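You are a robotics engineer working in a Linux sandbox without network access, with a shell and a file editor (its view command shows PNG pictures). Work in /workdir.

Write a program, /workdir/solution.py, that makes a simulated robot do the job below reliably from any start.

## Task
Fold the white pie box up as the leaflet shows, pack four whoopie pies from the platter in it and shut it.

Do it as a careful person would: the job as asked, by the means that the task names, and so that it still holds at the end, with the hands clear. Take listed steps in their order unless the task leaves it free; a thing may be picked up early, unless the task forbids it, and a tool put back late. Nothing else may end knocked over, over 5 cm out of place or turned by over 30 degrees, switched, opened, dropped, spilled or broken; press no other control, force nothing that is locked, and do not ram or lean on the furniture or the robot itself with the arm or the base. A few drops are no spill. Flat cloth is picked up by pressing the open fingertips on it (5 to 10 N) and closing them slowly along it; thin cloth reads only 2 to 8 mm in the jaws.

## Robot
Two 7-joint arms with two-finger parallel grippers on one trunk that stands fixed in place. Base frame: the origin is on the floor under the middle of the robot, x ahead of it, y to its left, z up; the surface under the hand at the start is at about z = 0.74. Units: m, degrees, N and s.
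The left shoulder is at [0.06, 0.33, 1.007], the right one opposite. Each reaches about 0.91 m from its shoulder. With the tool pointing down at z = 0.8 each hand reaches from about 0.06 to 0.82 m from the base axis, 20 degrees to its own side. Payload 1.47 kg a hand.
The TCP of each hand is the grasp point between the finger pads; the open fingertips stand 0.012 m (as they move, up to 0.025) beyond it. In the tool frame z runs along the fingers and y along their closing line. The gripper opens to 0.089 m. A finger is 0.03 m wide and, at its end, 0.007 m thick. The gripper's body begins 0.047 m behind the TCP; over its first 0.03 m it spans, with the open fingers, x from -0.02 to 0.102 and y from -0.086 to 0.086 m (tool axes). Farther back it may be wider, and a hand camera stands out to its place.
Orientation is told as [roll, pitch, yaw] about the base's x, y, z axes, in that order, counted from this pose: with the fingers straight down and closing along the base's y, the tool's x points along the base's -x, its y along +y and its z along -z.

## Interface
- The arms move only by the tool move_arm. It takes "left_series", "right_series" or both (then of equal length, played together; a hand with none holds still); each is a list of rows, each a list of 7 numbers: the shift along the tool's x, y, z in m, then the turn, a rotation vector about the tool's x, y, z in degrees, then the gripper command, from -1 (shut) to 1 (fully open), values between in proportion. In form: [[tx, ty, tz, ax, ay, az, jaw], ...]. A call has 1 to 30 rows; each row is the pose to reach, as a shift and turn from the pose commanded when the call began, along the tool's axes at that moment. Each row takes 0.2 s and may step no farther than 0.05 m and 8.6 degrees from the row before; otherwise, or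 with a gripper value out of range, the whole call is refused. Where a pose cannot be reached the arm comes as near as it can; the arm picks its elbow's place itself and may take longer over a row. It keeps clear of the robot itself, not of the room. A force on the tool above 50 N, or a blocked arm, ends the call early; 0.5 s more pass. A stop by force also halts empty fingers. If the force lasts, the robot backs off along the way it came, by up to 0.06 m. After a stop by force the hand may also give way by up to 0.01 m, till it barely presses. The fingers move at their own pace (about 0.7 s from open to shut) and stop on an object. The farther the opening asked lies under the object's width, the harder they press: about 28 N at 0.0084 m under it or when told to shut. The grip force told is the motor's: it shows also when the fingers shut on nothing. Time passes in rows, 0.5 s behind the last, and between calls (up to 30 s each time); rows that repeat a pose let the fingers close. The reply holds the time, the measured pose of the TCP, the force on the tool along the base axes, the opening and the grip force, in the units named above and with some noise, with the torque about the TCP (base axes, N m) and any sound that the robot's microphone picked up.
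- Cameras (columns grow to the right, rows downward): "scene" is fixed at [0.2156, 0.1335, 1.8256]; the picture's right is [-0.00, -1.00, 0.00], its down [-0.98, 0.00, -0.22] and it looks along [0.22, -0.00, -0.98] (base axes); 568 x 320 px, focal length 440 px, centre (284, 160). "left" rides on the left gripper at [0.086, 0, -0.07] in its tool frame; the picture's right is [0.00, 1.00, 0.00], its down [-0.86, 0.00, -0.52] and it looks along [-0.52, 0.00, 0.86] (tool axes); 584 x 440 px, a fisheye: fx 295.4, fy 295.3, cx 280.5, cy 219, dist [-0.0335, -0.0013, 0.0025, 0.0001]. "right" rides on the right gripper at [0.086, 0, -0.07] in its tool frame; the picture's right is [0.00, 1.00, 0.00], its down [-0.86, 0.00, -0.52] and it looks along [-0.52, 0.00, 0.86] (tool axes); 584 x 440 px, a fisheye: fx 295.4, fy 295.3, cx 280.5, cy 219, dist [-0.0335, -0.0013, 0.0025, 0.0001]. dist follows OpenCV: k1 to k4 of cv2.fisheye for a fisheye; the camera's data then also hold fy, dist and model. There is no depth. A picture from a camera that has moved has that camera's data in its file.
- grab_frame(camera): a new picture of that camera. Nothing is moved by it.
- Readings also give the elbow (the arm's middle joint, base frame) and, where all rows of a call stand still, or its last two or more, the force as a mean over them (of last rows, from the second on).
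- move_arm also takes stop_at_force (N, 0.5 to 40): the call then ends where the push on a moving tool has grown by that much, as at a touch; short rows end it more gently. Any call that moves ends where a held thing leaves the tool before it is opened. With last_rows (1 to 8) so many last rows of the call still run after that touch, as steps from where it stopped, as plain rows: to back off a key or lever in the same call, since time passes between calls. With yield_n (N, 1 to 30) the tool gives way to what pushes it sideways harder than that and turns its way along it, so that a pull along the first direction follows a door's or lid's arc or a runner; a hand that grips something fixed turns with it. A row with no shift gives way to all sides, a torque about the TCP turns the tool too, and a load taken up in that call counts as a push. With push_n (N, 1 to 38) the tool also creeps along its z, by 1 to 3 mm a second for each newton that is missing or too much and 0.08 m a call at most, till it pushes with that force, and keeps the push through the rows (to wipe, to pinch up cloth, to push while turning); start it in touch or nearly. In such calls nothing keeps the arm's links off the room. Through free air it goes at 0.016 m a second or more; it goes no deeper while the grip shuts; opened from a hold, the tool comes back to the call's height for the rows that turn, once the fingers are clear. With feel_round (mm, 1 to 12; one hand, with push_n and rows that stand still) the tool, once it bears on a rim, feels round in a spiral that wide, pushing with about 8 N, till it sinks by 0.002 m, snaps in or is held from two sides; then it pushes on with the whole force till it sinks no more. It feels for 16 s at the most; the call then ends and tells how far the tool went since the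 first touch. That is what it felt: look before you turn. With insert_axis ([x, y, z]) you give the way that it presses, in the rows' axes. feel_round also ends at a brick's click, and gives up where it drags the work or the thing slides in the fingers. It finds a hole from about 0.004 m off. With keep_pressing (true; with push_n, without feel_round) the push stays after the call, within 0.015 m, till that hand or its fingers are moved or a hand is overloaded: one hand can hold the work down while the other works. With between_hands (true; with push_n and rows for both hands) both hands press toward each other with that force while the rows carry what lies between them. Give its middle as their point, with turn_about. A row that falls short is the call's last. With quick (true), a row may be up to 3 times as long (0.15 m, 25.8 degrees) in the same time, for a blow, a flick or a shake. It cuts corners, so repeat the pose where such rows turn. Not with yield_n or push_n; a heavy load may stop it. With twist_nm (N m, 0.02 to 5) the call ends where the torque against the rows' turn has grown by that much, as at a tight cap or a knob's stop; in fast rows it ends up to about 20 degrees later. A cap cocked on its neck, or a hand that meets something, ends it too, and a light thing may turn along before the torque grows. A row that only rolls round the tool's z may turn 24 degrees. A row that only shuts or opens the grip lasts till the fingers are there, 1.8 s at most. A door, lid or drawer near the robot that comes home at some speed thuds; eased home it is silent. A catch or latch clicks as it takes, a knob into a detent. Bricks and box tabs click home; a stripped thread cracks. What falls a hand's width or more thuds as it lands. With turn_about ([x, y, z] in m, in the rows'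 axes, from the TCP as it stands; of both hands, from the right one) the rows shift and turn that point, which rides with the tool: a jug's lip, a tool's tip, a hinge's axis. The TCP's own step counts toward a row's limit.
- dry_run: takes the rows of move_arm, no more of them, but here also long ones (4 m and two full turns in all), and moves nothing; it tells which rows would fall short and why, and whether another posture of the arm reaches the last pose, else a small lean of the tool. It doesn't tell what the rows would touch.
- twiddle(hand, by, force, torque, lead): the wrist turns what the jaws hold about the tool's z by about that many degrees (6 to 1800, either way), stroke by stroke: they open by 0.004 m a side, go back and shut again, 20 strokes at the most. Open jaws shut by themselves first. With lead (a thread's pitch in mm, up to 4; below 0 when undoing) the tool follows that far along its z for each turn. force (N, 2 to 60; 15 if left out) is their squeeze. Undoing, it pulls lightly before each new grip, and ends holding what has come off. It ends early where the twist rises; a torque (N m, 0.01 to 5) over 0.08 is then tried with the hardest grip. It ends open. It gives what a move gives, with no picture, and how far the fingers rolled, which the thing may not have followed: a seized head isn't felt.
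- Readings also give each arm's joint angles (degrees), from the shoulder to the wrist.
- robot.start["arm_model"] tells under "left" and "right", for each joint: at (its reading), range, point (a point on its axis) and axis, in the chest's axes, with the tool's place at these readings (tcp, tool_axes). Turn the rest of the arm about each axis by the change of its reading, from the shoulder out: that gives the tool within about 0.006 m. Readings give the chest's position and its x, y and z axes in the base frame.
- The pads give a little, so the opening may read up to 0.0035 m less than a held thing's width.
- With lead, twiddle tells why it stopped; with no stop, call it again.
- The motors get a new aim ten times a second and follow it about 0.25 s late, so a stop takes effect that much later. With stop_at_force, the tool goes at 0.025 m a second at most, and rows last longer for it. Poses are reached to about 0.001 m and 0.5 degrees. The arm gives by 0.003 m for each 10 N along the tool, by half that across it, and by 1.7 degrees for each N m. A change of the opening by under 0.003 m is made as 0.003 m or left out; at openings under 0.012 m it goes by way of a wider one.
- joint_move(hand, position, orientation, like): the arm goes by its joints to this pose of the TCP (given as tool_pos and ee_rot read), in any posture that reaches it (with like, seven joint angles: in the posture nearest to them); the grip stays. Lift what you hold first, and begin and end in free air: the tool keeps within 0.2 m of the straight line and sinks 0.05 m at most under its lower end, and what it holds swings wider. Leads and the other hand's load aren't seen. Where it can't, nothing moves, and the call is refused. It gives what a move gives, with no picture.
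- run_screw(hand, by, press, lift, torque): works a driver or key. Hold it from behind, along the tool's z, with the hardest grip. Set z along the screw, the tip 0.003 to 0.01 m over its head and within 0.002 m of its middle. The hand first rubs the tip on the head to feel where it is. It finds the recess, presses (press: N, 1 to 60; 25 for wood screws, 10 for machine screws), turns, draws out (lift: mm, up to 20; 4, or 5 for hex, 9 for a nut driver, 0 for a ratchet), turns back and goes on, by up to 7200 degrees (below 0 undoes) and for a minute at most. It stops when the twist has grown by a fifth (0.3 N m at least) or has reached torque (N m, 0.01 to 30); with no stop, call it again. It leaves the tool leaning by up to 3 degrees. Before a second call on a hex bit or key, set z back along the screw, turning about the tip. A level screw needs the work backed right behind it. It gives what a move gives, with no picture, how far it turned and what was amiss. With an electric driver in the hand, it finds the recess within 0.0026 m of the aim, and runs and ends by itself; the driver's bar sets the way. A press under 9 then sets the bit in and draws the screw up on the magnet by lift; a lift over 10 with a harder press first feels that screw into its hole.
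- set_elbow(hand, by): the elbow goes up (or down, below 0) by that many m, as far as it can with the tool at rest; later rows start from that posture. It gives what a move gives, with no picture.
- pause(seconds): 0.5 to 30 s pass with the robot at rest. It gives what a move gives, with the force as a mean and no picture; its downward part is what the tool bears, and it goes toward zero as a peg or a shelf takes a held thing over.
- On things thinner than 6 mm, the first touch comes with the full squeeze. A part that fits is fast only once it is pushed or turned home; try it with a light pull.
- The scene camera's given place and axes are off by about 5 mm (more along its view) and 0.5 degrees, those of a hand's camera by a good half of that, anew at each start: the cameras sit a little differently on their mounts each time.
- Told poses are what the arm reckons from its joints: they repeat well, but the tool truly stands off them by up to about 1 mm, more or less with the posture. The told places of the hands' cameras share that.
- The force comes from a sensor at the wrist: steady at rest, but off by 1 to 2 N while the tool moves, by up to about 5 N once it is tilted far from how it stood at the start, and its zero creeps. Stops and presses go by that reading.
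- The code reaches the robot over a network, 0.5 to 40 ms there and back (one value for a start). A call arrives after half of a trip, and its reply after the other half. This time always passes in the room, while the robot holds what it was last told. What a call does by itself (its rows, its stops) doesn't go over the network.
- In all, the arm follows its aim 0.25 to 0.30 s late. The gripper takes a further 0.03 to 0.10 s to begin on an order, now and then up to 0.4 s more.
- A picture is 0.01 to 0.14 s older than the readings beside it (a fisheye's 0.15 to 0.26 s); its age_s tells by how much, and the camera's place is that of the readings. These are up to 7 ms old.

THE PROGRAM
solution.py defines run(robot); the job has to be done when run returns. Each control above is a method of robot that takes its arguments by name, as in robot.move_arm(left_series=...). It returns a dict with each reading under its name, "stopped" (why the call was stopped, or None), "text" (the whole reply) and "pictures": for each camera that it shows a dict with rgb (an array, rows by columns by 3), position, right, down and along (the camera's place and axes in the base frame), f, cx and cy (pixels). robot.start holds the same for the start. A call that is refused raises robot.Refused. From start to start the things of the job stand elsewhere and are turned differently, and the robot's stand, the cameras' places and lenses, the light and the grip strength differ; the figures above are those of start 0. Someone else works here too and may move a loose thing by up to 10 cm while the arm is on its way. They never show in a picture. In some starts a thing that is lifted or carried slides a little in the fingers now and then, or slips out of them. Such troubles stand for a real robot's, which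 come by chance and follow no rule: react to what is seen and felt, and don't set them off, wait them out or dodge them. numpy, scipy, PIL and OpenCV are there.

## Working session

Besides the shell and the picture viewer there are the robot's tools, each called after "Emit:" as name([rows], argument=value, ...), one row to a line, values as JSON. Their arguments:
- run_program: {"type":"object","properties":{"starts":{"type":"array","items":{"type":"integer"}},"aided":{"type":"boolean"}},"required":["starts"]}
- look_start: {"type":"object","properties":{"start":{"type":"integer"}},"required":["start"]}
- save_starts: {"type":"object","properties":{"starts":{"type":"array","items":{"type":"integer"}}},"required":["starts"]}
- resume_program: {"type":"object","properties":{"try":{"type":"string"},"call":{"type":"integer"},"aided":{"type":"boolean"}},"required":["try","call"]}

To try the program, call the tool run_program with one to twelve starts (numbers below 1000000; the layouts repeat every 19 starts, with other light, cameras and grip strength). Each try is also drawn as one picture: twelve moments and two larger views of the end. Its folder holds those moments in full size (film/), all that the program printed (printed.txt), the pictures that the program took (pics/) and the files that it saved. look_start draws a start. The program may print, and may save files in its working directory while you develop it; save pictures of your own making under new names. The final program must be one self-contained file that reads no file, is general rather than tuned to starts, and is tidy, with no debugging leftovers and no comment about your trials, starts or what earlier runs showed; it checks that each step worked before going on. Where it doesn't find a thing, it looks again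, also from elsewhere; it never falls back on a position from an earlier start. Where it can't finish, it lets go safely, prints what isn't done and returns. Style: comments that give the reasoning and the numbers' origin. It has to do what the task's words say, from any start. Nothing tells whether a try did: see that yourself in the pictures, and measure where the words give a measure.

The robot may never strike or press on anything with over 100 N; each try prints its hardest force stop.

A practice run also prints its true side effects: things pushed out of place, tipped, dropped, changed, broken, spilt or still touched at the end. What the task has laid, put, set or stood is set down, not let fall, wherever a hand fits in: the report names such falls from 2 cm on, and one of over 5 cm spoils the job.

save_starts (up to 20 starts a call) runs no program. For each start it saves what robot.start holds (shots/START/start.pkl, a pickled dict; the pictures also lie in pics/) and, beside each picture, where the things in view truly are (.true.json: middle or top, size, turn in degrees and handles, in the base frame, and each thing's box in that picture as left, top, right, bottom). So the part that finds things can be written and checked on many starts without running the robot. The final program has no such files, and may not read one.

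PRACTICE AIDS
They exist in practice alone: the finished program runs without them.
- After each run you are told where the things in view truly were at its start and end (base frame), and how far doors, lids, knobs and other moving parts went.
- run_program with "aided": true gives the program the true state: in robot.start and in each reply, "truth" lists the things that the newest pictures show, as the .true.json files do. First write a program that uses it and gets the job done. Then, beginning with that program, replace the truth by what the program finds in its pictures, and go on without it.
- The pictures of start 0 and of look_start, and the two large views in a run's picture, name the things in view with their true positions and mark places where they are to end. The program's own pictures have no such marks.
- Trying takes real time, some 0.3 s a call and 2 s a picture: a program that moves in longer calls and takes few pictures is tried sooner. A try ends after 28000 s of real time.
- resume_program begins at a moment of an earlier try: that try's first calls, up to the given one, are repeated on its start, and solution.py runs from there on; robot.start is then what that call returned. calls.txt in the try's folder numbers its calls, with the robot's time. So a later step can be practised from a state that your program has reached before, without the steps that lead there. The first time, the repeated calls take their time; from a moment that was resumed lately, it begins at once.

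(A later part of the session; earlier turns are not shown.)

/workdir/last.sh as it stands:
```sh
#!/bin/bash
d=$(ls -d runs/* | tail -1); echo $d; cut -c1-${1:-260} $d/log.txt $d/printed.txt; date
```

View /tmp/m.png

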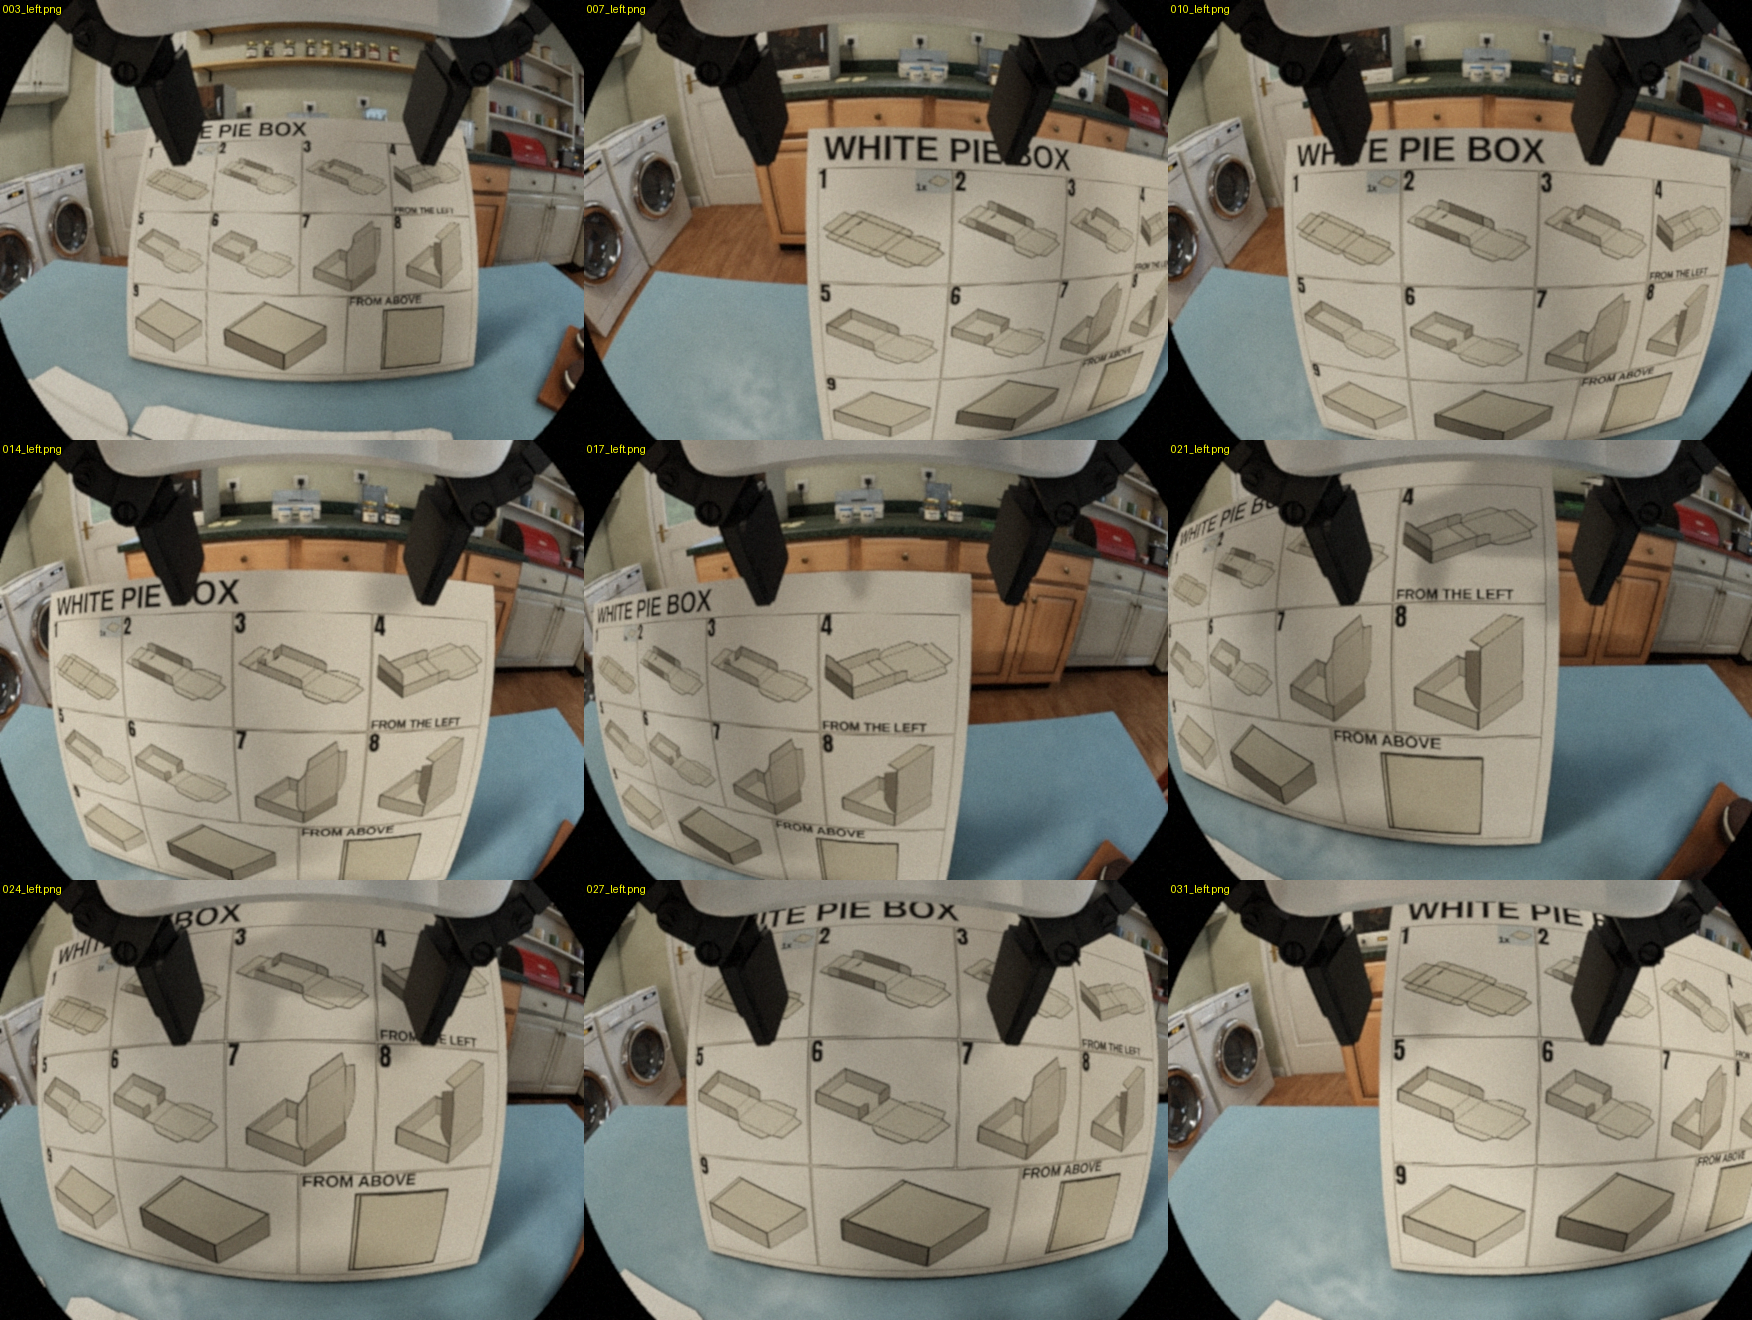

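View /tmp/m2.png

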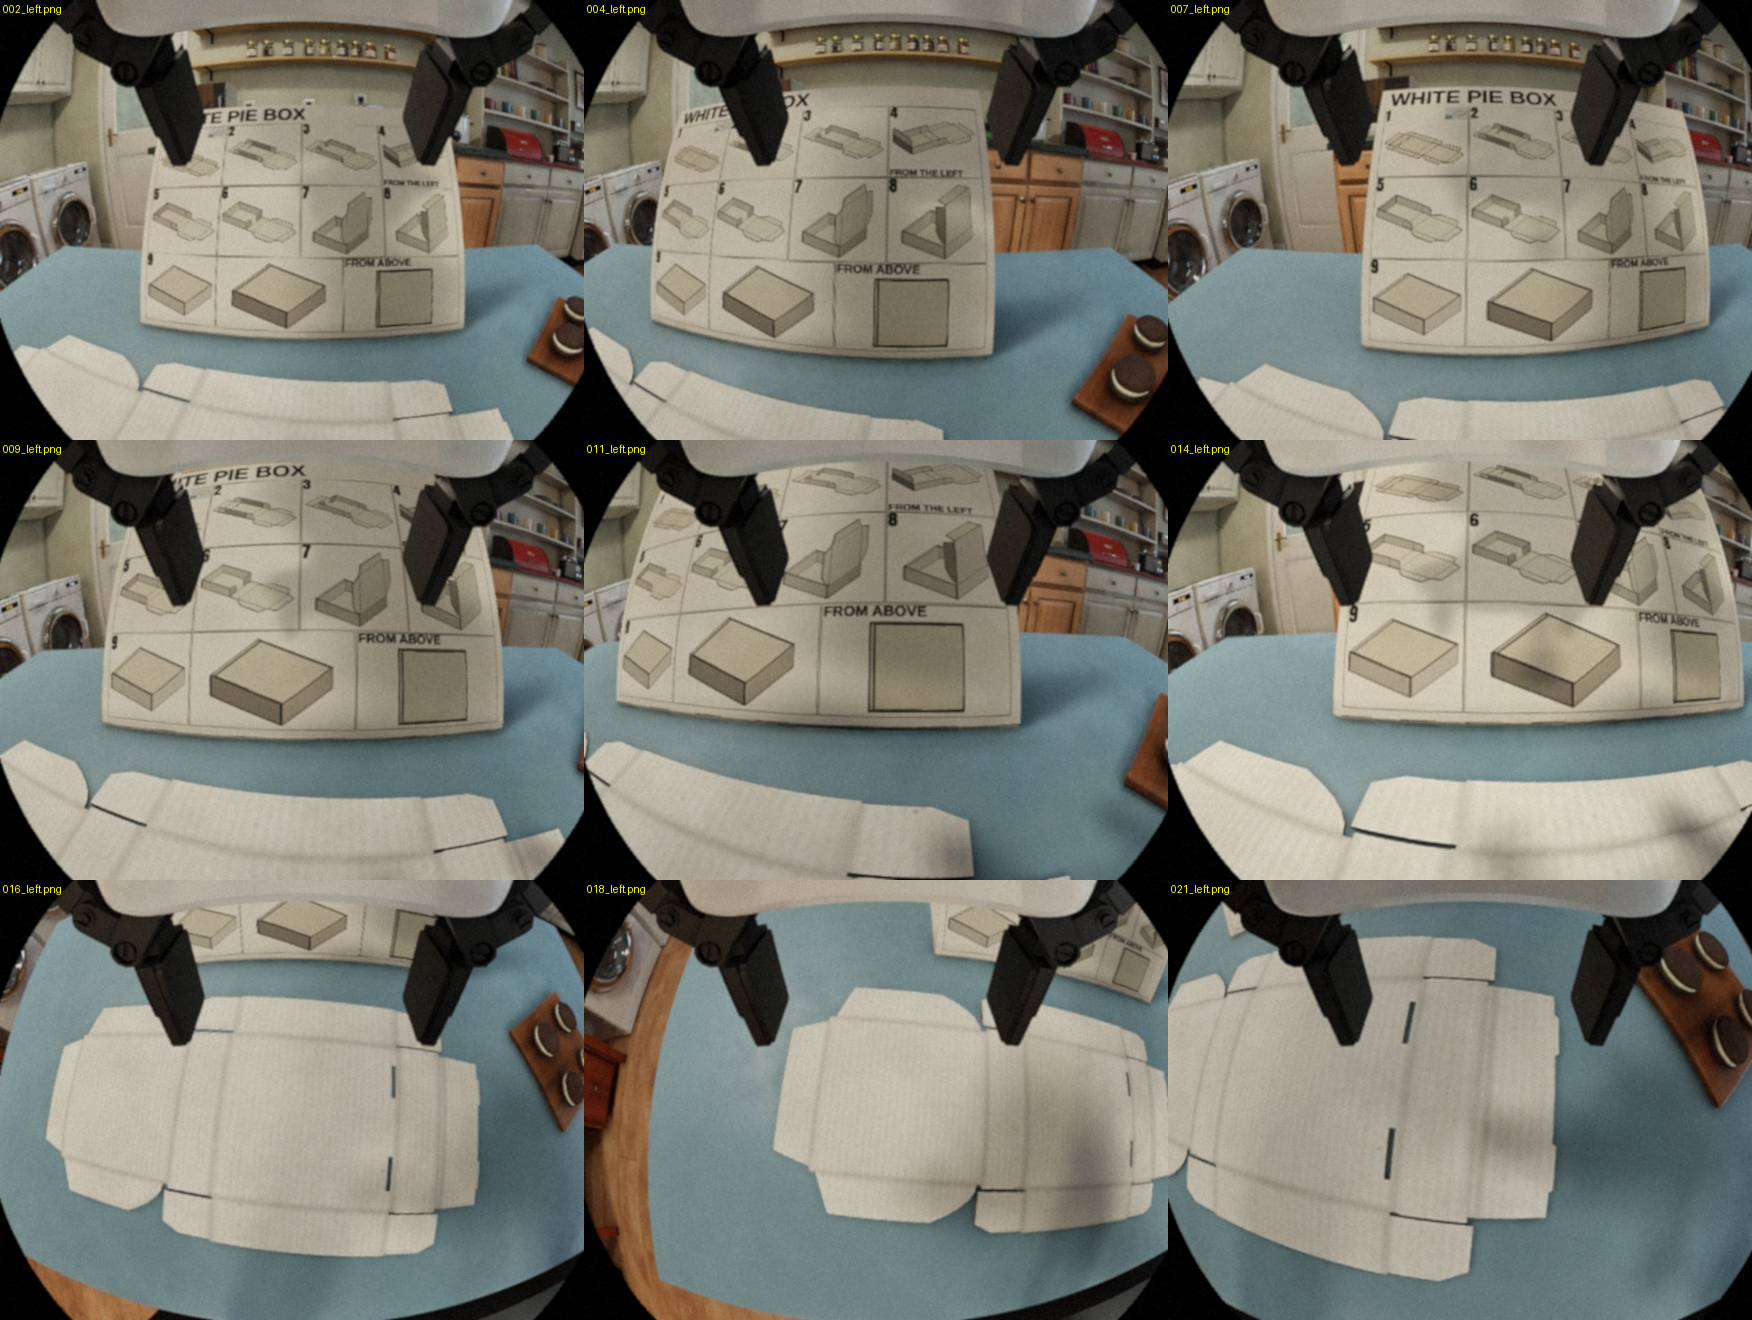

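```bash
cd /workdir && cat > dev/lib1.py <<'EOF'
import numpy as np
from scipy.spatial.transform import Rotation as Rot
R0=np.diag([-1.,1,-1])
A=lambda *a: np.array(a,float)
def rx(d): return Rot.from_euler('x',d,degrees=True).as_matrix()
def ry(d): return Rot.from_euler('y',d,degrees=True).as_matrix()
def rz(d): return Rot.from_euler('z',d,degrees=True).as_matrix()
def rpy(e): return Rot.from_euler('xyz',e,degrees=True).as_matrix()@R0
def torpy(R): return Rot.from_matrix(R@R0).as_euler('xyz',degrees=True)
def sind(a): return np.sin(np.radians(a))
def cosd(a): return np.cos(np.radians(a))
def tip(w): return 12+np.sqrt(55**2-(w/2-9)**2)-42.04
WMAX=88.9
L,R='left','right'
_log=open('log.txt','w')
def print(*a):
    _log.write(' '.join(str(x) for x in a)+'\n'); _log.flush()
class Frame:
    def __init__(s,x,y,yaw,z=740.): s.o=A(x,y,z); s.yaw=yaw; s.B=rz(yaw)
    def pt(s,p): return s.o+s.B@np.asarray(p,float)
    def inv(s,p): return s.B.T@(np.asarray(p,float)-s.o)
    def pose(s,p,Q=np.eye(3),w=0.):
        M=s.B@Q@R0
        return s.pt(p)-tip(w)*M[:,2],M,w
class Bot:
    """mm everywhere"""
    def __init__(s,robot):
        s.r=robot; s.last=robot.start; s.cmd={}; s.T={}; s.held=set(); s.n=0
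        s.take(robot.start)
        for h in (L,R):
            w=robot.start[h+'_opening']*1000
            s.cmd[h]=(*s.meas(h),w if w>4 else 0.)
    def take(s,r):
        s.n+=1
        if 'left_tool_pos' in r: s.last=r
        t=r.get('truth')
        if t:
            t=t['things'] if isinstance(t,dict) else t
            s.pies=[x for x in t if x['name']=='whoopie pie']
            for x in t: s.T[x['name'].replace('white pie box ','')]=x
        return r
    def meas(s,h): return np.array(s.last[h+'_tool_pos'])*1000,rpy(s.last[h+'_ee_rot'])
    def force(s,h): return np.array(s.last.get(h+'_mean force',s.last[h+'_wrist_force']))
    def play(s,paths,**kw):
        paths=dict(paths)
        for h in s.held:
            if h not in paths: paths[h]=[s.cmd[h]]
        n=max(len(p) for p in paths.values())
        paths={h:list(p)+[p[-1]]*(n-len(p)) for h,p in paths.items()}
        for i in range(0,n,30):
            a={}
            for h,p in paths.items():
                p0,Q,_=s.cmd[h]
                a[h+'_series']=[[*map(float,Q.T@(q-p0)/1000),*map(float,Rot.from_matrix(Q.T@M).as_rotvec(degrees=True)),float(np.clip(2*w/WMAX-1,-1,1))] for q,M,w in p[i:i+30]]
            r=s.take(s.r.move_arm(**a,**kw))
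            for h,p in paths.items(): s.cmd[h]=p[i:i+30][-1]
            if r['stopped'] or 'push_n' in kw:
                for h in set(paths)-s.held:
                    p,M=s.meas(h); Q=s.cmd[h][1]
                    s.cmd[h]=(p,Q if np.linalg.norm(Rot.from_matrix(Q.T@M).as_rotvec(degrees=True))<1 else M,s.cmd[h][2])
            extra=[l for l in r['text'].split('\n') if not l.startswith(('left_','right_','time_s','chest','left joints','right joints'))]
            extra=[e[:200].split('; the commanded')[0] for e in extra if 'as much as was asked' not in e]
            if extra: print('   >>',s.n-1,extra)
            if r['stopped']: break
        return r
    def line(s,h,way,step=45,turn=8,start=None):
        p0,Q,w0=start or s.cmd[h]; out=[]
        for p,M,w in way:
            rv=Rot.from_matrix(Q.T@M).as_rotvec()
            n=max(1,int(np.ceil(max(np.linalg.norm(p-p0)/step,np.degrees(np.linalg.norm(rv))/turn)-1e-6)))
            for k in range(1,n+1): out.append((p0+(p-p0)*k/n,Q@Rot.from_rotvec(rv*k/n).as_matrix(),w))
            p0,Q,w0=p,M,w
        return out
    def go(s,h,way,step=45,turn=8,hold=0,**kw):
        P=s.line(h,way,step,turn); return s.play({h:P+[P[-1]]*hold},**kw)
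    def both(s,ways,step=45,turn=8,hold=0,**kw):
        P={h:s.line(h,w,step,turn) for h,w in ways.items()}
        n=max(len(p) for p in P.values())+hold
        return s.play({h:p+[p[-1]]*(n-len(p)) for h,p in P.items()},**kw)
    def off(s,h,d): p,M,w=s.cmd[h]; return p+np.asarray(d,float),M,w
    def up(s,h,z): p,M,w=s.cmd[h]; return A(p[0],p[1],max(p[2],740+z)),M,w
    def rel(s,h,d,**kw): return s.go(h,[s.off(h,d)],**kw)
    def jaw(s,h,w,hold=0): return s.play({h:[(*s.cmd[h][:2],w)]*(1+hold)})
    def still(s,h,n): return s.play({h:[s.cmd[h]]*n})
    def pic(s,c): return s.take(s.r.grab_frame(camera=c))['pictures'][c]
    def pause(s,t=0.5): return s.take(s.r.pause(seconds=t))
    def rep(s,h,m='',F=None):
        p,M=s.meas(h); f=s.force(h); e=p-s.cmd[h][0]; q=p+tip(s.last[h+'_opening']*1000)*M[:,2]
        if F: q,f,e=F.inv(q),F.B.T@f,F.B.T@e
        print('#%d'%(s.n-1),m,h[0],'t%.1f'%s.last['time_s'],'tip',np.round(q,1),'err',np.round(e,1),'F',np.round(f,1),'w',s.last[h+'_opening'],s.last[h+'_grip_force'])
    def joints(s,h): print('    ',h,s.last[h+'_joint angles'])
    def ang(s,m=''):
        x=s.T['white pie box']
        print('#%d'%(s.n-1),m,{k:v['now'] for k,v in s.T.items() if 'now' in v and abs(v['now'])>0.7},x['centre'],x['yaw'],x['tilt'])
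    def true_frame(s):
        P={'front wall':(0,-96.5),'back wall':(0,96.5),'left side':(-91.5,0),'right side':(91.5,0)}
        c=np.array(s.T['white pie box']['centre'][:2])*1000
        U=[(0,0)];X=[c]
        for k,v in P.items():
            if k in s.T: U.append(v); X.append(np.array(s.T[k]['pivot'][:2])*1000)
        U=np.array(U,float);X=np.array(X); u=U-U.mean(0); x=X-X.mean(0)
        yaw=np.degrees(np.arctan2((u[:,0]*x[:,1]-u[:,1]*x[:,0]).sum(),(u*x).sum()))
        o=X.mean(0)-rz(yaw)[:2,:2]@U.mean(0)
        return Frame(o[0],o[1],yaw)
    def touch(s,h,d,force=2):
        r=s.rel(h,d,step=5,stop_at_force=force); return bool(r['stopped'])
    def press(s,h,n):
        """after a touch: lean down with n newtons, no sideways force"""
        s.still(h,2); f0=s.force(h); s.rel(h,(0,0,-n/3.),step=3,hold=2)
        for _ in range(3):
            f=s.force(h)-f0
            if abs(f[2]-n)<0.15*n+0.5 and np.hypot(*f[:2])<0.12*n+0.5: break
            s.rel(h,(f[0]/1.6,f[1]/1.6,(f[2]-n)/2.8),step=3,hold=2)
        s.rep(h,'press'); s.held.add(h)
    def let(s,h):
        s.held.discard(h)
EOF
cat > dev/s1.py <<'EOF'
HOLD={L:rx(-35),R:rx(35)}
def hold(b,F,h,u,v,n=22,Q=None):
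    Q=HOLD[h] if Q is None else Q
    b.go(h,[b.up(h,110),F.pose((u,v,90),Q),F.pose((u,v,14),Q)],hold=1)
    b.touch(h,(0,0,-15)); b.press(h,n)
def unhold(b,h,z=110):
    b.let(h); p,M=b.meas(h)
    b.go(h,[(p+A(0,0,3),b.cmd[h][1],b.cmd[h][2])],step=4)
    b.go(h,[b.up(h,z)])
def drag(b,F,G):
    pl,pr=(0,210),(0,-125)
    b.both({L:[b.up(L,110),F.pose((*pl,90)),F.pose((*pl,12))],R:[b.up(R,110),F.pose((*pr,90)),F.pose((*pr,12))]},hold=1)
    z={}
    for h in (L,R):
        b.touch(h,(0,0,-15)); z[h]=b.cmd[h][0][2]-740-tip(0); b.rep(h,'touch',F)
    Q=rz(F.yaw-G.yaw)
    b.both({L:[F.pose((*pl,z[L]-2.7))],R:[F.pose((*pr,z[R]-2.7))]},hold=1)
    n=int(max(np.linalg.norm(G.o-F.o)/12,abs(G.yaw-F.yaw)/2))+1
    H=[Frame(*(F.o+(G.o-F.o)*k/n)[:2],F.yaw+(G.yaw-F.yaw)*k/n) for k in range(1,n+1)]
    b.play({L:[K.pose((*pl,z[L]-2.7)) for K in H]+[G.pose((*pl,z[L]-2.7))]*2,R:[K.pose((*pr,z[R]-2.7)) for K in H]})
    b.rep(L,'drag',G); b.rep(R,'drag',G)
    b.both({L:[b.up(L,150)],R:[b.up(R,150)]})
def lift(b,F,h,crease,out,Q,length,N,top=60):
    """friction lift; returns pose function"""
    c=A(*crease,0); o=A(*out,0)
    P=lambda s,z: F.pose(c+o*(s+15)+A(0,0,z),Q)
    b.go(h,[b.up(h,110),P(length+8,90),P(length+8,10)],hold=1)
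    b.touch(h,(0,0,-15)); z0=b.cmd[h][0][2]-740-tip(0)+0.7; b.rep(h,'table',F)
    b.go(h,[P(length+8,z0)],hold=2); f0=b.force(h)
    d=N/2.; k=1.3
    for i in range(3):
        b.go(h,[P(length-d,z0)],step=4,hold=2); n=(b.force(h)-f0)@(F.B@o); b.rep(h,'edge d=%.1f n=%.1f'%(d,n),F)
        if abs(n-N)<0.12*N: break
        d+=(N-n)/k
    give=N/k
    way=[]
    for a in np.arange(4,top+1,4):
        slack=give*np.interp(a,[0,20,60],[0,0,0.5])
        way.append(P(length*cosd(a)-d+slack,z0+length*sind(a)+np.interp(a,[0,8,24,60],[0,1.5,0,-8])))
    return P,way,f0
def side(b,F,h,sg):
    P,way,f0=lift(b,F,h,(sg*91.5,10 if h==L else -10),(sg,0),np.eye(3),50.5,14)
    b.go(h,way[:6],hold=2); b.rep(h,'24',F); b.ang()
    b.go(h,way[6:],hold=2); b.rep(h,'60',F); b.ang()
    b.go(h,[P(-20,35),P(-38,31)],step=10,hold=20); b.rep(h,'over',F); b.ang()
    b.go(h,[P(-20,45),P(10,60),P(10,90)],step=20,hold=2); b.ang('released')
def ear(b,F,h,su,sv):
    P=lambda u,v,z=22: F.pose((su*u,sv*v,z))
    b.go(h,[b.up(h,110),P(130,128,90),P(130,128)])
    b.go(h,[P(78,128),P(55,115),P(55,76)],step=10,hold=15); b.rep(h,'ear',F); b.ang()
    b.go(h,[P(55,115),P(55,115,90)],step=20,hold=1); b.ang('released')
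def run(robot):
    b=Bot(robot)
    b.pic('scene'); print(b.T.keys())
    F=b.true_frame(); print(F.o,F.yaw)
    G=Frame(430,260,0)
    drag(b,F,G); b.pic('scene'); F=b.true_frame(); print(F.o,F.yaw); b.joints(L); b.joints(R)
    hold(b,F,L,10,15); b.joints(L)
    side(b,F,R,-1); b.joints(R)
    b.go(R,[F.pose((-80,-120,110))])
    unhold(b,L); b.go(L,[F.pose((100,120,130))])
    F=b.true_frame(); print(F.o,F.yaw)
    hold(b,F,R,-10,-15); b.joints(R)
    side(b,F,L,1); b.joints(L)
    b.go(L,[F.pose((80,120,110))])
    unhold(b,R); b.go(R,[F.pose((-100,-130,130))])
    b.pic('scene'); F=b.true_frame(); print(F.o,F.yaw); b.ang('SIDES DONE')
    hold(b,F,L,0,0,15)
    ear(b,F,R,-1,-1); ear(b,F,R,1,-1)
    unhold(b,L); b.pic('scene'); b.pause(); b.ang('EARS DONE')
EOF
cat dev/lib1.py dev/s1.py > solution.py
```

```text
(no output)
```

Emit:
run_program(starts=[0], aided=true)

```text
start 0: the program ran to its end; ended at 117 s after 66 calls; force stops 0; side effects: none; picture: runs/013_start0/film.png
truly, at the start (base frame, m): white pie box middle [0.443, 0.244, 0.741], turned -5.0 degrees; whoopie pie middle [0.549, -0.105, 0.766], turned 172.0 degrees; white pie box inside top [0.443, 0.246, 0.743], turned -5.0 degrees; whoopie pie middle [0.598, -0.183, 0.766], turned 102.0 degrees; whoopie pie middle [0.476, -0.151, 0.766], turned -118.0 degrees; whoopie pie middle [0.525, -0.229, 0.766], turned 32.0 degrees; white pie box front wall middle [0.431, 0.122, 0.741], turned to -0.0 degrees (shut 90.0, open 0.0); white pie box wall top middle [0.428, 0.093, 0.741], turned to -0.0 degrees (shut 90.0, open 0.0); platter middle [0.537, -0.167, 0.746], turned 32.0 degrees; white pie box inner wall middle [0.426, 0.065, 0.741], turned to 0.0 degrees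 (shut 90.0, open 0.0); white pie box right front ear middle [0.548, 0.111, 0.741], turned to -0.0 degrees (shut 90.0, open 0.0); white pie box left front ear middle [0.315, 0.133, 0.741], turned to -0.0 degrees (shut 90.0, open 0.0); white pie box right side middle [0.559, 0.233, 0.741], turned to 0.0 degrees (shut 90.0, open 0.0); white pie box left side middle [0.326, 0.255, 0.741], turned to 0.0 degrees (shut 90.0, open 0.0); white pie box back wall middle [0.454, 0.366, 0.741], turned to -0.0 degrees (shut 90.0, open 0.0); leaflet middle [0.745, 0.223, 0.873], turned -92.0 degrees
truly, at the end (base frame, m): white pie box middle [0.466, 0.261, 0.742], turned 1.0 degrees; whoopie pie middle [0.549, -0.105, 0.766], turned 172.0 degrees; white pie box inside top [0.466, 0.262, 0.743], turned 1.0 degrees; whoopie pie middle [0.598, -0.183, 0.766], turned 102.0 degrees; whoopie pie middle [0.476, -0.151, 0.766], turned -118.0 degrees; whoopie pie middle [0.525, -0.229, 0.766], turned 32.0 degrees; white pie box front wall middle [0.469, 0.138, 0.742], turned to 0.1 degrees (shut 90.0, open 0.0); white pie box right front ear middle [0.586, 0.14, 0.742], turned to 0.0 degrees (shut 90.0, open 0.0); white pie box wall top middle [0.469, 0.109, 0.742], turned to 0.0 degrees (shut 90.0, open 0.0); white pie box inner wall middle [0.47, 0.081, 0.742], turned to -0.0 degrees (shut 90.0, open 0.0); white pie box back wall middle [0.464, 0.383, 0.742], turned to 0.0 degrees (shut 90.0, open 0.0); white pie box right side middle [0.583, 0.263, 0.742], turned to 0.0 degrees (shut 90.0, open 0.0); white pie box left side middle [0.349, 0.258, 0.742], turned to 1.1 degrees (shut 90.0, open 0.0); white pie box right back ear middle [0.581, 0.384, 0.742], turned to 0.0 degrees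 (shut 90.0, open 0.0); white pie box left back ear middle [0.347, 0.38, 0.742], turned to 0.0 degrees (shut 90.0, open 0.0); white pie box left front ear middle [0.352, 0.136, 0.742], turned to 0.0 degrees (shut 90.0, open 0.0)
truly, parts that move: white pie box front wall turns from 90 (shut) to 0 (open) degrees: -0 at the start, -0 to 0.1 on the way, 0.1 at the end; white pie box wall top turns from 90 (shut) to 0 (open) degrees: -0 at the start, -0 to -0 on the way, 0 at the end; white pie box inner wall turns from 90 (shut) to 0 (open) degrees: 0 at the start, 0 to 0 on the way, -0 at the end; white pie box right front ear turns from 90 (shut) to 0 (open) degrees: -0 at the start, -0 to -0 on the way, 0 at the end; white pie box left front ear turns from 90 (shut) to 0 (open) degrees: -0 at the start, -0 to -0 on the way, 0 at the end; white pie box right side turns from 90 (shut) to 0 (open) degrees: 0 at the start, 0 to 0 on the way, 0 at the end; white pie box left side turns from 90 (shut) to 0 (open) degrees: 0 at the start, 0 to 1.1 on the way, 1.1 at the end; white pie box back wall turns from 90 (shut) to 0 (open) degrees: -0 at the start, -0 to -0 on the way, 0 at the end
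```

```bash
cd /workdir && ./last.sh
```

```text
runs/013_start0
dict_keys(['white pie box', 'whoopie pie', 'inside', 'front wall', 'wall top', 'platter', 'inner wall', 'right front ear', 'left front ear', 'right side', 'left side', 'back wall', 'leaflet'])
[443. 244. 740.] -5.494279586942186
#3 touch l t4.4 tip [2.00e-01 2.09e+02 3.50e+00] err [0. 0. 0.] F [-0.   0.5  1.2] w 0.0 22.6
#4 touch r t5.7 tip [   0.3 -125.6    3. ] err [0. 0. 0.] F [ 0.  -0.2  0.7] w 0.0 22.3
#6 drag l t8.2 tip [  2.3 209.4   3.4] err [ 2.2 -0.6  2.6] F [ 2.4 -0.3  5.4] w 0.0 21.8
#6 drag r t8.2 tip [   1.1 -126.     2.8] err [ 1.1 -1.   2.5] F [-0.1 -2.8  5.5] w 0.0 22.2
[438.2 252.2 740. ] -3.610560213601236
     left [60.8, -37.5, -75.5, 136.6, -42.1, 62.0, -168.3]
     right [85.0, 35.0, -42.8, 91.3, 25.6, 63.9, -144.1]
#13 press l t16.8 tip [448.8 266.6 744.4] err [ 2.5 -1.1  8.4] F [-1.4  2.  21.8] w 0.0 22.2
     left [90.8, -67.0, -106.7, 138.2, -47.4, 43.9, -163.2]
#15 table r t20.4 tip [-164.9  -10.7    0.3] err [0. 0. 0.] F [-0.2 -0.6  0.6] w 0.0 23.4
#17 edge d=7.0 n=3.5 r t23.2 tip [-1.531e+02 -9.900e+00  1.000e-01] err [-3.   0.1 -0.9] F [-3.5 -0.6  0.8] w 0.0 23.1
#18 edge d=15.1 n=4.1 r t24.7 tip [-1.449e+02 -9.300e+00  1.000e-01] err [-2.9  0.8 -0.9] F [-4.1 -0.7  1.4] w 0.0 22.4
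#19 edge d=22.7 n=4.2 r t26.1 tip [-137.7   -9.6   -0. ] err [-3.3  0.5 -1. ] F [-4.2 -0.6  1.2] w 0.0 22.9
#20 24 r t28.2 tip [-122.7   -9.7   21.2] err [ 0.2  0.4 -0.3] F [ 0.1 -0.2 -0.3] w 0.0 23.1
#20  {'left side': 1.1} [0.466, 0.26, 0.741] 1.0 0
#21 60 r t30.9 tip [-106.8  -10.2   36.6] err [ 0.1 -0.1 -0.1] F [-0.1 -0.1 -0.2] w 0.0 22.4
#21  {'left side': 1.1} [0.466, 0.26, 0.741] 1.0 0
#22 over r t36.4 tip [-68.   -9.9  30.7] err [ 0.5  0.2 -0.3] F [-0.  -0.2 -0.3] w 0.0 22.0
#22  {'left side': 1.1} [0.466, 0.26, 0.741] 1.0 0
#23 released {'left side': 1.1} [0.466, 0.26, 0.741] 1.0 0
     right [91.0, 44.7, -36.4, 79.6, 27.4, 64.7, -125.7]
[465.4 260.  740. ] 1.0588630545717017
#34 press r t54.1 tip [456.8 245.6 744.2] err [ 2.7  4.1 15.9] F [-1.5 -1.5 18.1] w 0.0 23.5
     right [39.9, 46.5, 15.7, 95.5, 46.4, 16.3, -175.4]
#36 table l t57.9 tip [168.2   7.3   5.6] err [ 2.9 -2.6 10.6] F [0.2 0.2 0.2] w 0.0 22.6
#38 edge d=7.0 n=0.1 l t60.8 tip [153.5   8.    5.9] err [ 3.2 -1.8 10.2] F [0.3 0.4 0. ] w 0.0 21.7
#39 edge d=17.7 n=-0.0 l t62.3 tip [142.4   7.8   5.5] err [ 2.7 -2.   9.8] F [0.2 0.1 0.3] w 0.0 22.1
#40 edge d=28.5 n=-0.1 l t63.8 tip [131.5   8.    5.3] err [ 2.6 -1.8  9.6] F [0.  0.3 0.1] w 0.0 22.0
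#41 24 l t65.9 tip [117.    7.8  25.7] err [ 2.8 -2.1  9.4] F [0.3 0.2 0.3] w 0.0 22.8
#41  {'left side': 1.1} [0.466, 0.261, 0.741] 1.0 0
#42 60 l t68.7 tip [100.8   8.3  41. ] err [ 2.7 -1.6  9.5] F [0.2 0.3 0.2] w 0.0 22.3
#42  {'left side': 1.1} [0.466, 0.261, 0.741] 1.0 0
#43 over l t74.0 tip [71.4  8.5 40.1] err [ 2.6 -1.4  9.1] F [0.2 0.4 0.4] w 0.0 22.4
#43  {'left side': 1.1} [0.466, 0.261, 0.741] 1.0 0
#44 released {'left side': 1.1} [0.466, 0.261, 0.741] 1.0 0
     left [123.8, -46.1, -104.2, 109.7, -49.9, 65.7, -140.0]
[466.2 260.6 740. ] 1.0698482875637694
#49 SIDES DONE {'left side': 1.1} [0.466, 0.261, 0.742] 1.0 0
#56 press l t92.4 tip [469.7 259.5 744.7] err [ 4.8 -1.3 16. ] F [-1.7  3.  18.1] w 0.0 22.7
#58 ear r t100.1 tip [-56.  -76.5  22. ] err [-1.  -0.4 -0. ] F [ 0.1 -0.2 -0.1] w 0.0 22.3
#58  {'left side': 1.1} [0.466, 0.261, 0.741] 1.0 0
#59 released {'left side': 1.1} [0.466, 0.261, 0.741] 1.0 0
#61 ear r t111.8 tip [ 54.4 -76.5  22.1] err [-0.6 -0.4  0.1] F [ 0.1 -0.5 -0.2] w 0.0 22.6
#61  {'left side': 1.1} [0.466, 0.261, 0.741] 1.0 0
#62 released {'left side': 1.1} [0.466, 0.261, 0.741] 1.0 0
#66 EARS DONE {'left side': 1.1} [0.466, 0.261, 0.742] 1.0 0
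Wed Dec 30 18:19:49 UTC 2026
```

```bash
cd /workdir && python - <<'EOF'
s=open('dev/lib1.py').read()
s=s.replace("""                for h in set(paths)-s.held:
""","""                if r['stopped'] and s.held: print('   HOLD LOST'); s.held=set()
                for h in set(paths)-s.held:
""")
s=s.replace("import numpy as np\n","import numpy as np\nnp.set_printoptions(suppress=True)\n",1)
open('dev/lib1.py','w').write(s)
s=open('dev/s1.py').read()
s=s.replace("-2.7","-4.5").replace("G.o-F.o)/12","G.o-F.o)/8").replace("G.yaw-F.yaw)/2)","G.yaw-F.yaw)/1.5)")
s=s.replace("def lift(b,F,h,crease,out,Q,length,N,top=60):","def lift(b,F,h,crease,out,Q,length,N,holder,top=60):")
s=s.replace("""    b.go(h,[P(length+8,z0)],hold=2); f0=b.force(h)
""","""    b.go(h,[P(length+8,z0)]); holder(); f0=b.force(h)
""")
s=s.replace("np.eye(3),50.5,14)","np.eye(3),50.5,14,lambda: hold(b,F,R if h==L else L,-sg*10,-sg*15))")
s=s.replace("    hold(b,F,L,10,15); b.joints(L)\n","    b.go(L,[F.pose((10,100,120))])\n").replace("    hold(b,F,R,-10,-15); b.joints(R)\n","")
open('dev/s1.py','w').write(s)
EOF
cat dev/lib1.py dev/s1.py > solution.py
```

```text
(no output)
```

Emit:
run_program(starts=[0], aided=true)

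```text
start 0: the program ran to its end; ended at 111 s after 66 calls; force stops 0; side effects: none; picture: runs/014_start0/film.png
truly, at the start (base frame, m): white pie box middle [0.443, 0.244, 0.741], turned -5.0 degrees; whoopie pie middle [0.549, -0.105, 0.766], turned 172.0 degrees; white pie box inside top [0.443, 0.246, 0.743], turned -5.0 degrees; whoopie pie middle [0.598, -0.183, 0.766], turned 102.0 degrees; whoopie pie middle [0.476, -0.151, 0.766], turned -118.0 degrees; whoopie pie middle [0.525, -0.229, 0.766], turned 32.0 degrees; white pie box front wall middle [0.431, 0.122, 0.741], turned to -0.0 degrees (shut 90.0, open 0.0); white pie box wall top middle [0.428, 0.093, 0.741], turned to -0.0 degrees (shut 90.0, open 0.0); platter middle [0.537, -0.167, 0.746], turned 32.0 degrees; white pie box inner wall middle [0.426, 0.065, 0.741], turned to 0.0 degrees (shut 90.0, open 0.0); white pie box right front ear middle [0.548, 0.111, 0.741], turned to -0.0 degrees (shut 90.0, open 0.0); white pie box left front ear middle [0.315, 0.133, 0.741], turned to -0.0 degrees (shut 90.0, open 0.0); white pie box right side middle [0.559, 0.233, 0.741], turned to 0.0 degrees (shut 90.0, open 0.0); white pie box left side middle [0.326, 0.255, 0.741], turned to 0.0 degrees (shut 90.0, open 0.0); white pie box back wall middle [0.454, 0.366, 0.741], turned to -0.0 degrees (shut 90.0, open 0.0); leaflet middle [0.745, 0.223, 0.873], turned -92.0 degrees
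truly, at the end (base frame, m): white pie box middle [0.443, 0.26, 0.742], turned 0.0 degrees; whoopie pie middle [0.549, -0.105, 0.766], turned 172.0 degrees; white pie box inside top [0.443, 0.262, 0.743], turned 0.0 degrees; whoopie pie middle [0.598, -0.183, 0.766], turned 102.0 degrees; whoopie pie middle [0.476, -0.151, 0.766], turned -118.0 degrees; whoopie pie middle [0.525, -0.229, 0.766], turned 32.0 degrees; white pie box front wall middle [0.442, 0.138, 0.742], turned to 0.0 degrees (shut 90.0, open 0.0); white pie box right front ear middle [0.559, 0.137, 0.742], turned to 0.0 degrees (shut 90.0, open 0.0); white pie box wall top middle [0.442, 0.109, 0.742], turned to 0.1 degrees (shut 90.0, open 0.0); white pie box inner wall middle [0.442, 0.08, 0.742], turned to -0.0 degrees (shut 90.0, open 0.0); white pie box back wall middle [0.444, 0.382, 0.741], turned to -0.0 degrees (shut 90.0, open 0.0); white pie box left side middle [0.326, 0.261, 0.742], turned to 0.4 degrees (shut 90.0, open 0.0); white pie box right side middle [0.56, 0.259, 0.742], turned to 0.0 degrees (shut 90.0, open 0.0); white pie box left back ear middle [0.327, 0.383, 0.742], turned to 0.1 degrees (shut 90.0, open 0.0); white pie box right back ear middle [0.561, 0.381, 0.742], turned to 0.0 degrees (shut 90.0, open 0.0); white pie box left front ear middle [0.325, 0.138, 0.742], turned to 0.0 degrees (shut 90.0, open 0.0)
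truly, parts that move: white pie box front wall turns from 90 (shut) to 0 (open) degrees: -0 at the start, -0 to 0.1 on the way, 0 at the end; white pie box wall top turns from 90 (shut) to 0 (open) degrees: -0 at the start, -0 to 0.1 on the way, 0.1 at the end; white pie box inner wall turns from 90 (shut) to 0 (open) degrees: 0 at the start, 0 to 0 on the way, -0 at the end; white pie box right front ear turns from 90 (shut) to 0 (open) degrees: -0 at the start, -0 to -0 on the way, 0 at the end; white pie box left front ear turns from 90 (shut) to 0 (open) degrees: -0 at the start, -0 to -0 on the way, 0 at the end; white pie box right side turns from 90 (shut) to 0 (open) degrees: 0 at the start, 0 to 0 on the way, 0 at the end; white pie box left side turns from 90 (shut) to 0 (open) degrees: 0 at the start, 0 to 0.4 on the way, 0.4 at the end; white pie box back wall turns from 90 (shut) to 0 (open) degrees: -0 at the start, -0 to -0 on the way, -0 at the end
```

```bash
cd /workdir && ./last.sh
```

```text
runs/014_start0
dict_keys(['white pie box', 'whoopie pie', 'inside', 'front wall', 'wall top', 'platter', 'inner wall', 'right front ear', 'left front ear', 'right side', 'left side', 'back wall', 'leaflet'])
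[443. 244. 740.] -5.494279586942186
#3 touch l t4.4 tip [  0.  209.8   3.5] err [0. 0. 0.] F [-0.2  0.5  1.2] w 0.0 22.6
#4 touch r t5.7 tip [   0.3 -125.7    2.8] err [0. 0. 0.] F [ 0.1 -0.5  0.8] w 0.0 22.2
#6 drag l t8.4 tip [  3.8 209.3   3.2] err [ 3.6 -0.7  4.2] F [ 3.7 -0.6  8.9] w 0.0 22.4
#6 drag r t8.4 tip [   2.2 -125.7    2.8] err [ 2.1 -0.7  4.5] F [-0.7 -3.9  8.5] w 0.0 22.4
[437.6 252.4 740. ] -3.2892612346092744
     left [60.4, -37.4, -75.3, 136.7, -41.9, 61.7, -168.5]
     right [84.9, 34.7, -42.6, 91.7, 25.4, 63.5, -144.4]
#11 table r t14.4 tip [-165.    -9.7    0.1] err [0. 0. 0.] F [ 0.1 -0.2  0.6] w 0.0 22.9
#17 press l t22.4 tip [447.5 266.9 744.5] err [ 2.  -1.   8.8] F [-1.6  1.3 22.8] w 0.0 22.0
#18 edge d=7.0 n=9.3 r t24.1 tip [-158.9   -9.6    0.5] err [-8.7  0.6 -0.3] F [-9.5 -2.4  2. ] w 0.0 22.0
#19 edge d=10.6 n=10.5 r t25.2 tip [-156.8   -9.4    0.6] err [-10.1   0.7  -0.2] F [-10.8  -2.1   2.4] w 0.0 22.0
#20 edge d=13.3 n=11.9 r t26.4 tip [-154.9   -9.1   -0. ] err [-10.9   1.   -0.8] F [-12.2  -2.2   2.7] w 0.0 21.9
#21 24 r t28.5 tip [-138.2  -10.3   20.7] err [ 0.  -0.2 -0.6] F [-0.1 -0.1 -0.1] w 0.0 22.8
#21  {} [0.443, 0.26, 0.741] 0.0 0
#22 60 r t31.2 tip [-123.   -10.9   35.9] err [-0.9 -0.8 -0.6] F [ 0.1 -0.2 -0.1] w 0.0 22.0
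#22  {} [0.443, 0.26, 0.741] 0.0 0
#23 over r t36.9 tip [-69.  -10.9  30.7] err [-0.6 -0.8 -0.3] F [ 0.  -0.1 -0.1] w 0.0 22.5
#23  {} [0.443, 0.26, 0.741] 0.0 0
#24 released {} [0.443, 0.26, 0.741] 0.0 0
     right [91.4, 44.3, -36.4, 80.2, 27.1, 64.4, -125.8]
[442.2 259.6 740. ] -0.4608639690845559
#30 table l t47.3 tip [165.6   9.    0.8] err [0. 0. 0.] F [0.2 0.4 0.7] w 0.0 21.9
#38 press r t57.7 tip [433.  245.7 744. ] err [ 2.9  4.4 15.6] F [-1.3 -1.4 18.5] w 0.0 23.0
#39 edge d=7.0 n=1.5 l t59.5 tip [149.7  10.4   3.6] err [-0.3  0.4  2.1] F [1.7 0.3 3. ] w 0.0 21.9
#40 edge d=16.6 n=2.2 l t61.0 tip [140.   10.7   3.5] err [-0.4  0.6  2. ] F [2.4 0.5 3.4] w 0.0 21.8
#41 edge d=25.7 n=1.9 l t62.5 tip [131.   10.5   3.9] err [-0.2  0.5  2.4] F [2.2 0.1 3.7] w 0.0 22.2
#42 24 l t64.6 tip [117.   11.4  22.4] err [-1.   1.3  0.4] F [ 0.5 -0.1  0.2] w 0.0 22.3
#42  {} [0.443, 0.261, 0.741] 0.0 0
#43 60 l t67.3 tip [101.7  11.1  37.7] err [-0.3  1.   0.5] F [0.4 0.3 0.4] w 0.0 22.5
#43  {} [0.443, 0.261, 0.741] 0.0 0
#44 over l t72.7 tip [67.6 10.8 31.7] err [-0.8  0.7  0.7] F [0.5 0.4 0.2] w 0.0 22.9
#44  {} [0.443, 0.261, 0.741] 0.0 0
#45 released {} [0.443, 0.261, 0.741] 0.0 0
     left [120.9, -43.8, -103.3, 115.1, -48.9, 63.4, -140.5]
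[442.4 260.6 740. ] -0.30454649850091436
#50 SIDES DONE {} [0.442, 0.261, 0.742] 0.0 0
#56 press l t88.2 tip [442.1 262.  744.4] err [ 1.3 -0.6  6.2] F [ 0.1  2.8 17.4] w 0.0 22.2
#58 ear r t95.9 tip [-55.3 -76.8  22.4] err [-0.5 -0.7  0.4] F [-0.1  0.1 -0.1] w 0.0 22.3
#58  {} [0.443, 0.26, 0.741] 0.0 0
#59 released {} [0.443, 0.26, 0.741] 0.0 0
#61 ear r t106.2 tip [ 55.1 -76.7  23.4] err [-0.1 -0.6  1.4] F [-0.2 -0.1  0. ] w 0.0 23.1
#61  {} [0.443, 0.26, 0.741] 0.0 0
#62 released {} [0.443, 0.26, 0.741] 0.0 0
#66 EARS DONE {} [0.443, 0.26, 0.742] 0.0 0
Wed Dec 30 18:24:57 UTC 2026
```

```bash
cd /workdir && python - <<'EOF'
s=open('dev/lib1.py').read()
s=s.replace("""            for x in t: s.T[""","""            s.T={}
            for x in t: s.T[""")
s=s.replace("""        U=[(0,0)];X=[c]
""","""        U=[(0,0)];X=[c]
        if sum(k in s.T for k in P)<1: return Frame(*c,s.T['white pie box']['yaw'])
""")
s=s.replace("""        x=s.T['white pie box']
""","""        x=s.T.get('white pie box',dict(centre=0,yaw=0,tilt=0))
""")
open('dev/lib1.py','w').write(s)
s=open('dev/s1.py').read()
a=s.index('def lift('); e=s.index('def ear(')
s=s[:a]+'''def lift(b,F,h,crease,out,Q,length,N,at,top=60):
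    g=R if h==L else L
    c=A(*crease,0); o=A(*out,0); ow=F.B@o
    P=lambda s,z: F.pose(c+o*(s+15)+A(0,0,z),Q)
    b.go(h,[b.up(h,110),P(length+8,90),P(length+8,10)],hold=1)
    b.touch(h,(0,0,-15)); z0=b.cmd[h][0][2]-740-tip(0); b.rep(h,'table',F)
    hold(b,F,g,*at,26); f0=b.force(h); H=b.cmd[g]
    G=lambda n: (H[0]+ow*max(0,n-4)/1.2,H[1],H[2])
    k=1.15; d=N/k
    b.go(h,[P(length+1,z0-0.7)],step=4)
    n=5
    b.play({h:[P(length+1-(d+1)*i/n,z0-0.7) for i in (1,2,3,4,5,5)],g:[G(N*i/n) for i in (1,2,3,4,5,5)]})
    n=(b.force(h)-f0)@ow; b.rep(h,'edge d=%.1f n=%.1f'%(d,n),F); b.rep(g,'holder',F); b.ang()
    d+=np.clip((N-n)/k,-3,4)
    way=[P(length-d,z0-0.7)]; gw=[G(N)]
    for a in np.arange(3,top+1,3):
        n=N*np.interp(a,[0,20,60],[1,1,0.5])
        way.append(P(length*cosd(a)-d+(N-n)/k,z0+length*sind(a)+np.interp(a,[0,9,24,60],[0,1,0,-8]))); gw.append(G(n))
    for i,j in ((0,5),(5,9),(9,30)):
        b.play({h:way[i:j]+way[i:j][-1:],g:gw[i:j]}); b.rep(h,'arc',F); b.rep(g,'holder',F); b.ang()
    return P,H
def side(b,F,h,sg):
    g=R if h==L else L
    P,H=lift(b,F,h,(sg*91.5,8*sg),(sg,0),np.eye(3),50.5,15,(-sg*10,-sg*12))
    b.both({h:[P(-20,35),P(-38,31)],g:[H]},step=10,hold=20); b.rep(h,'over',F); b.ang()
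    b.go(h,[P(-20,45),P(10,60),P(10,90)],step=20,hold=2); b.ang('released')
'''+s[e:]
open('dev/s1.py','w').write(s)
EOF
cat dev/lib1.py dev/s1.py > solution.py
```

```text
(no output)
```

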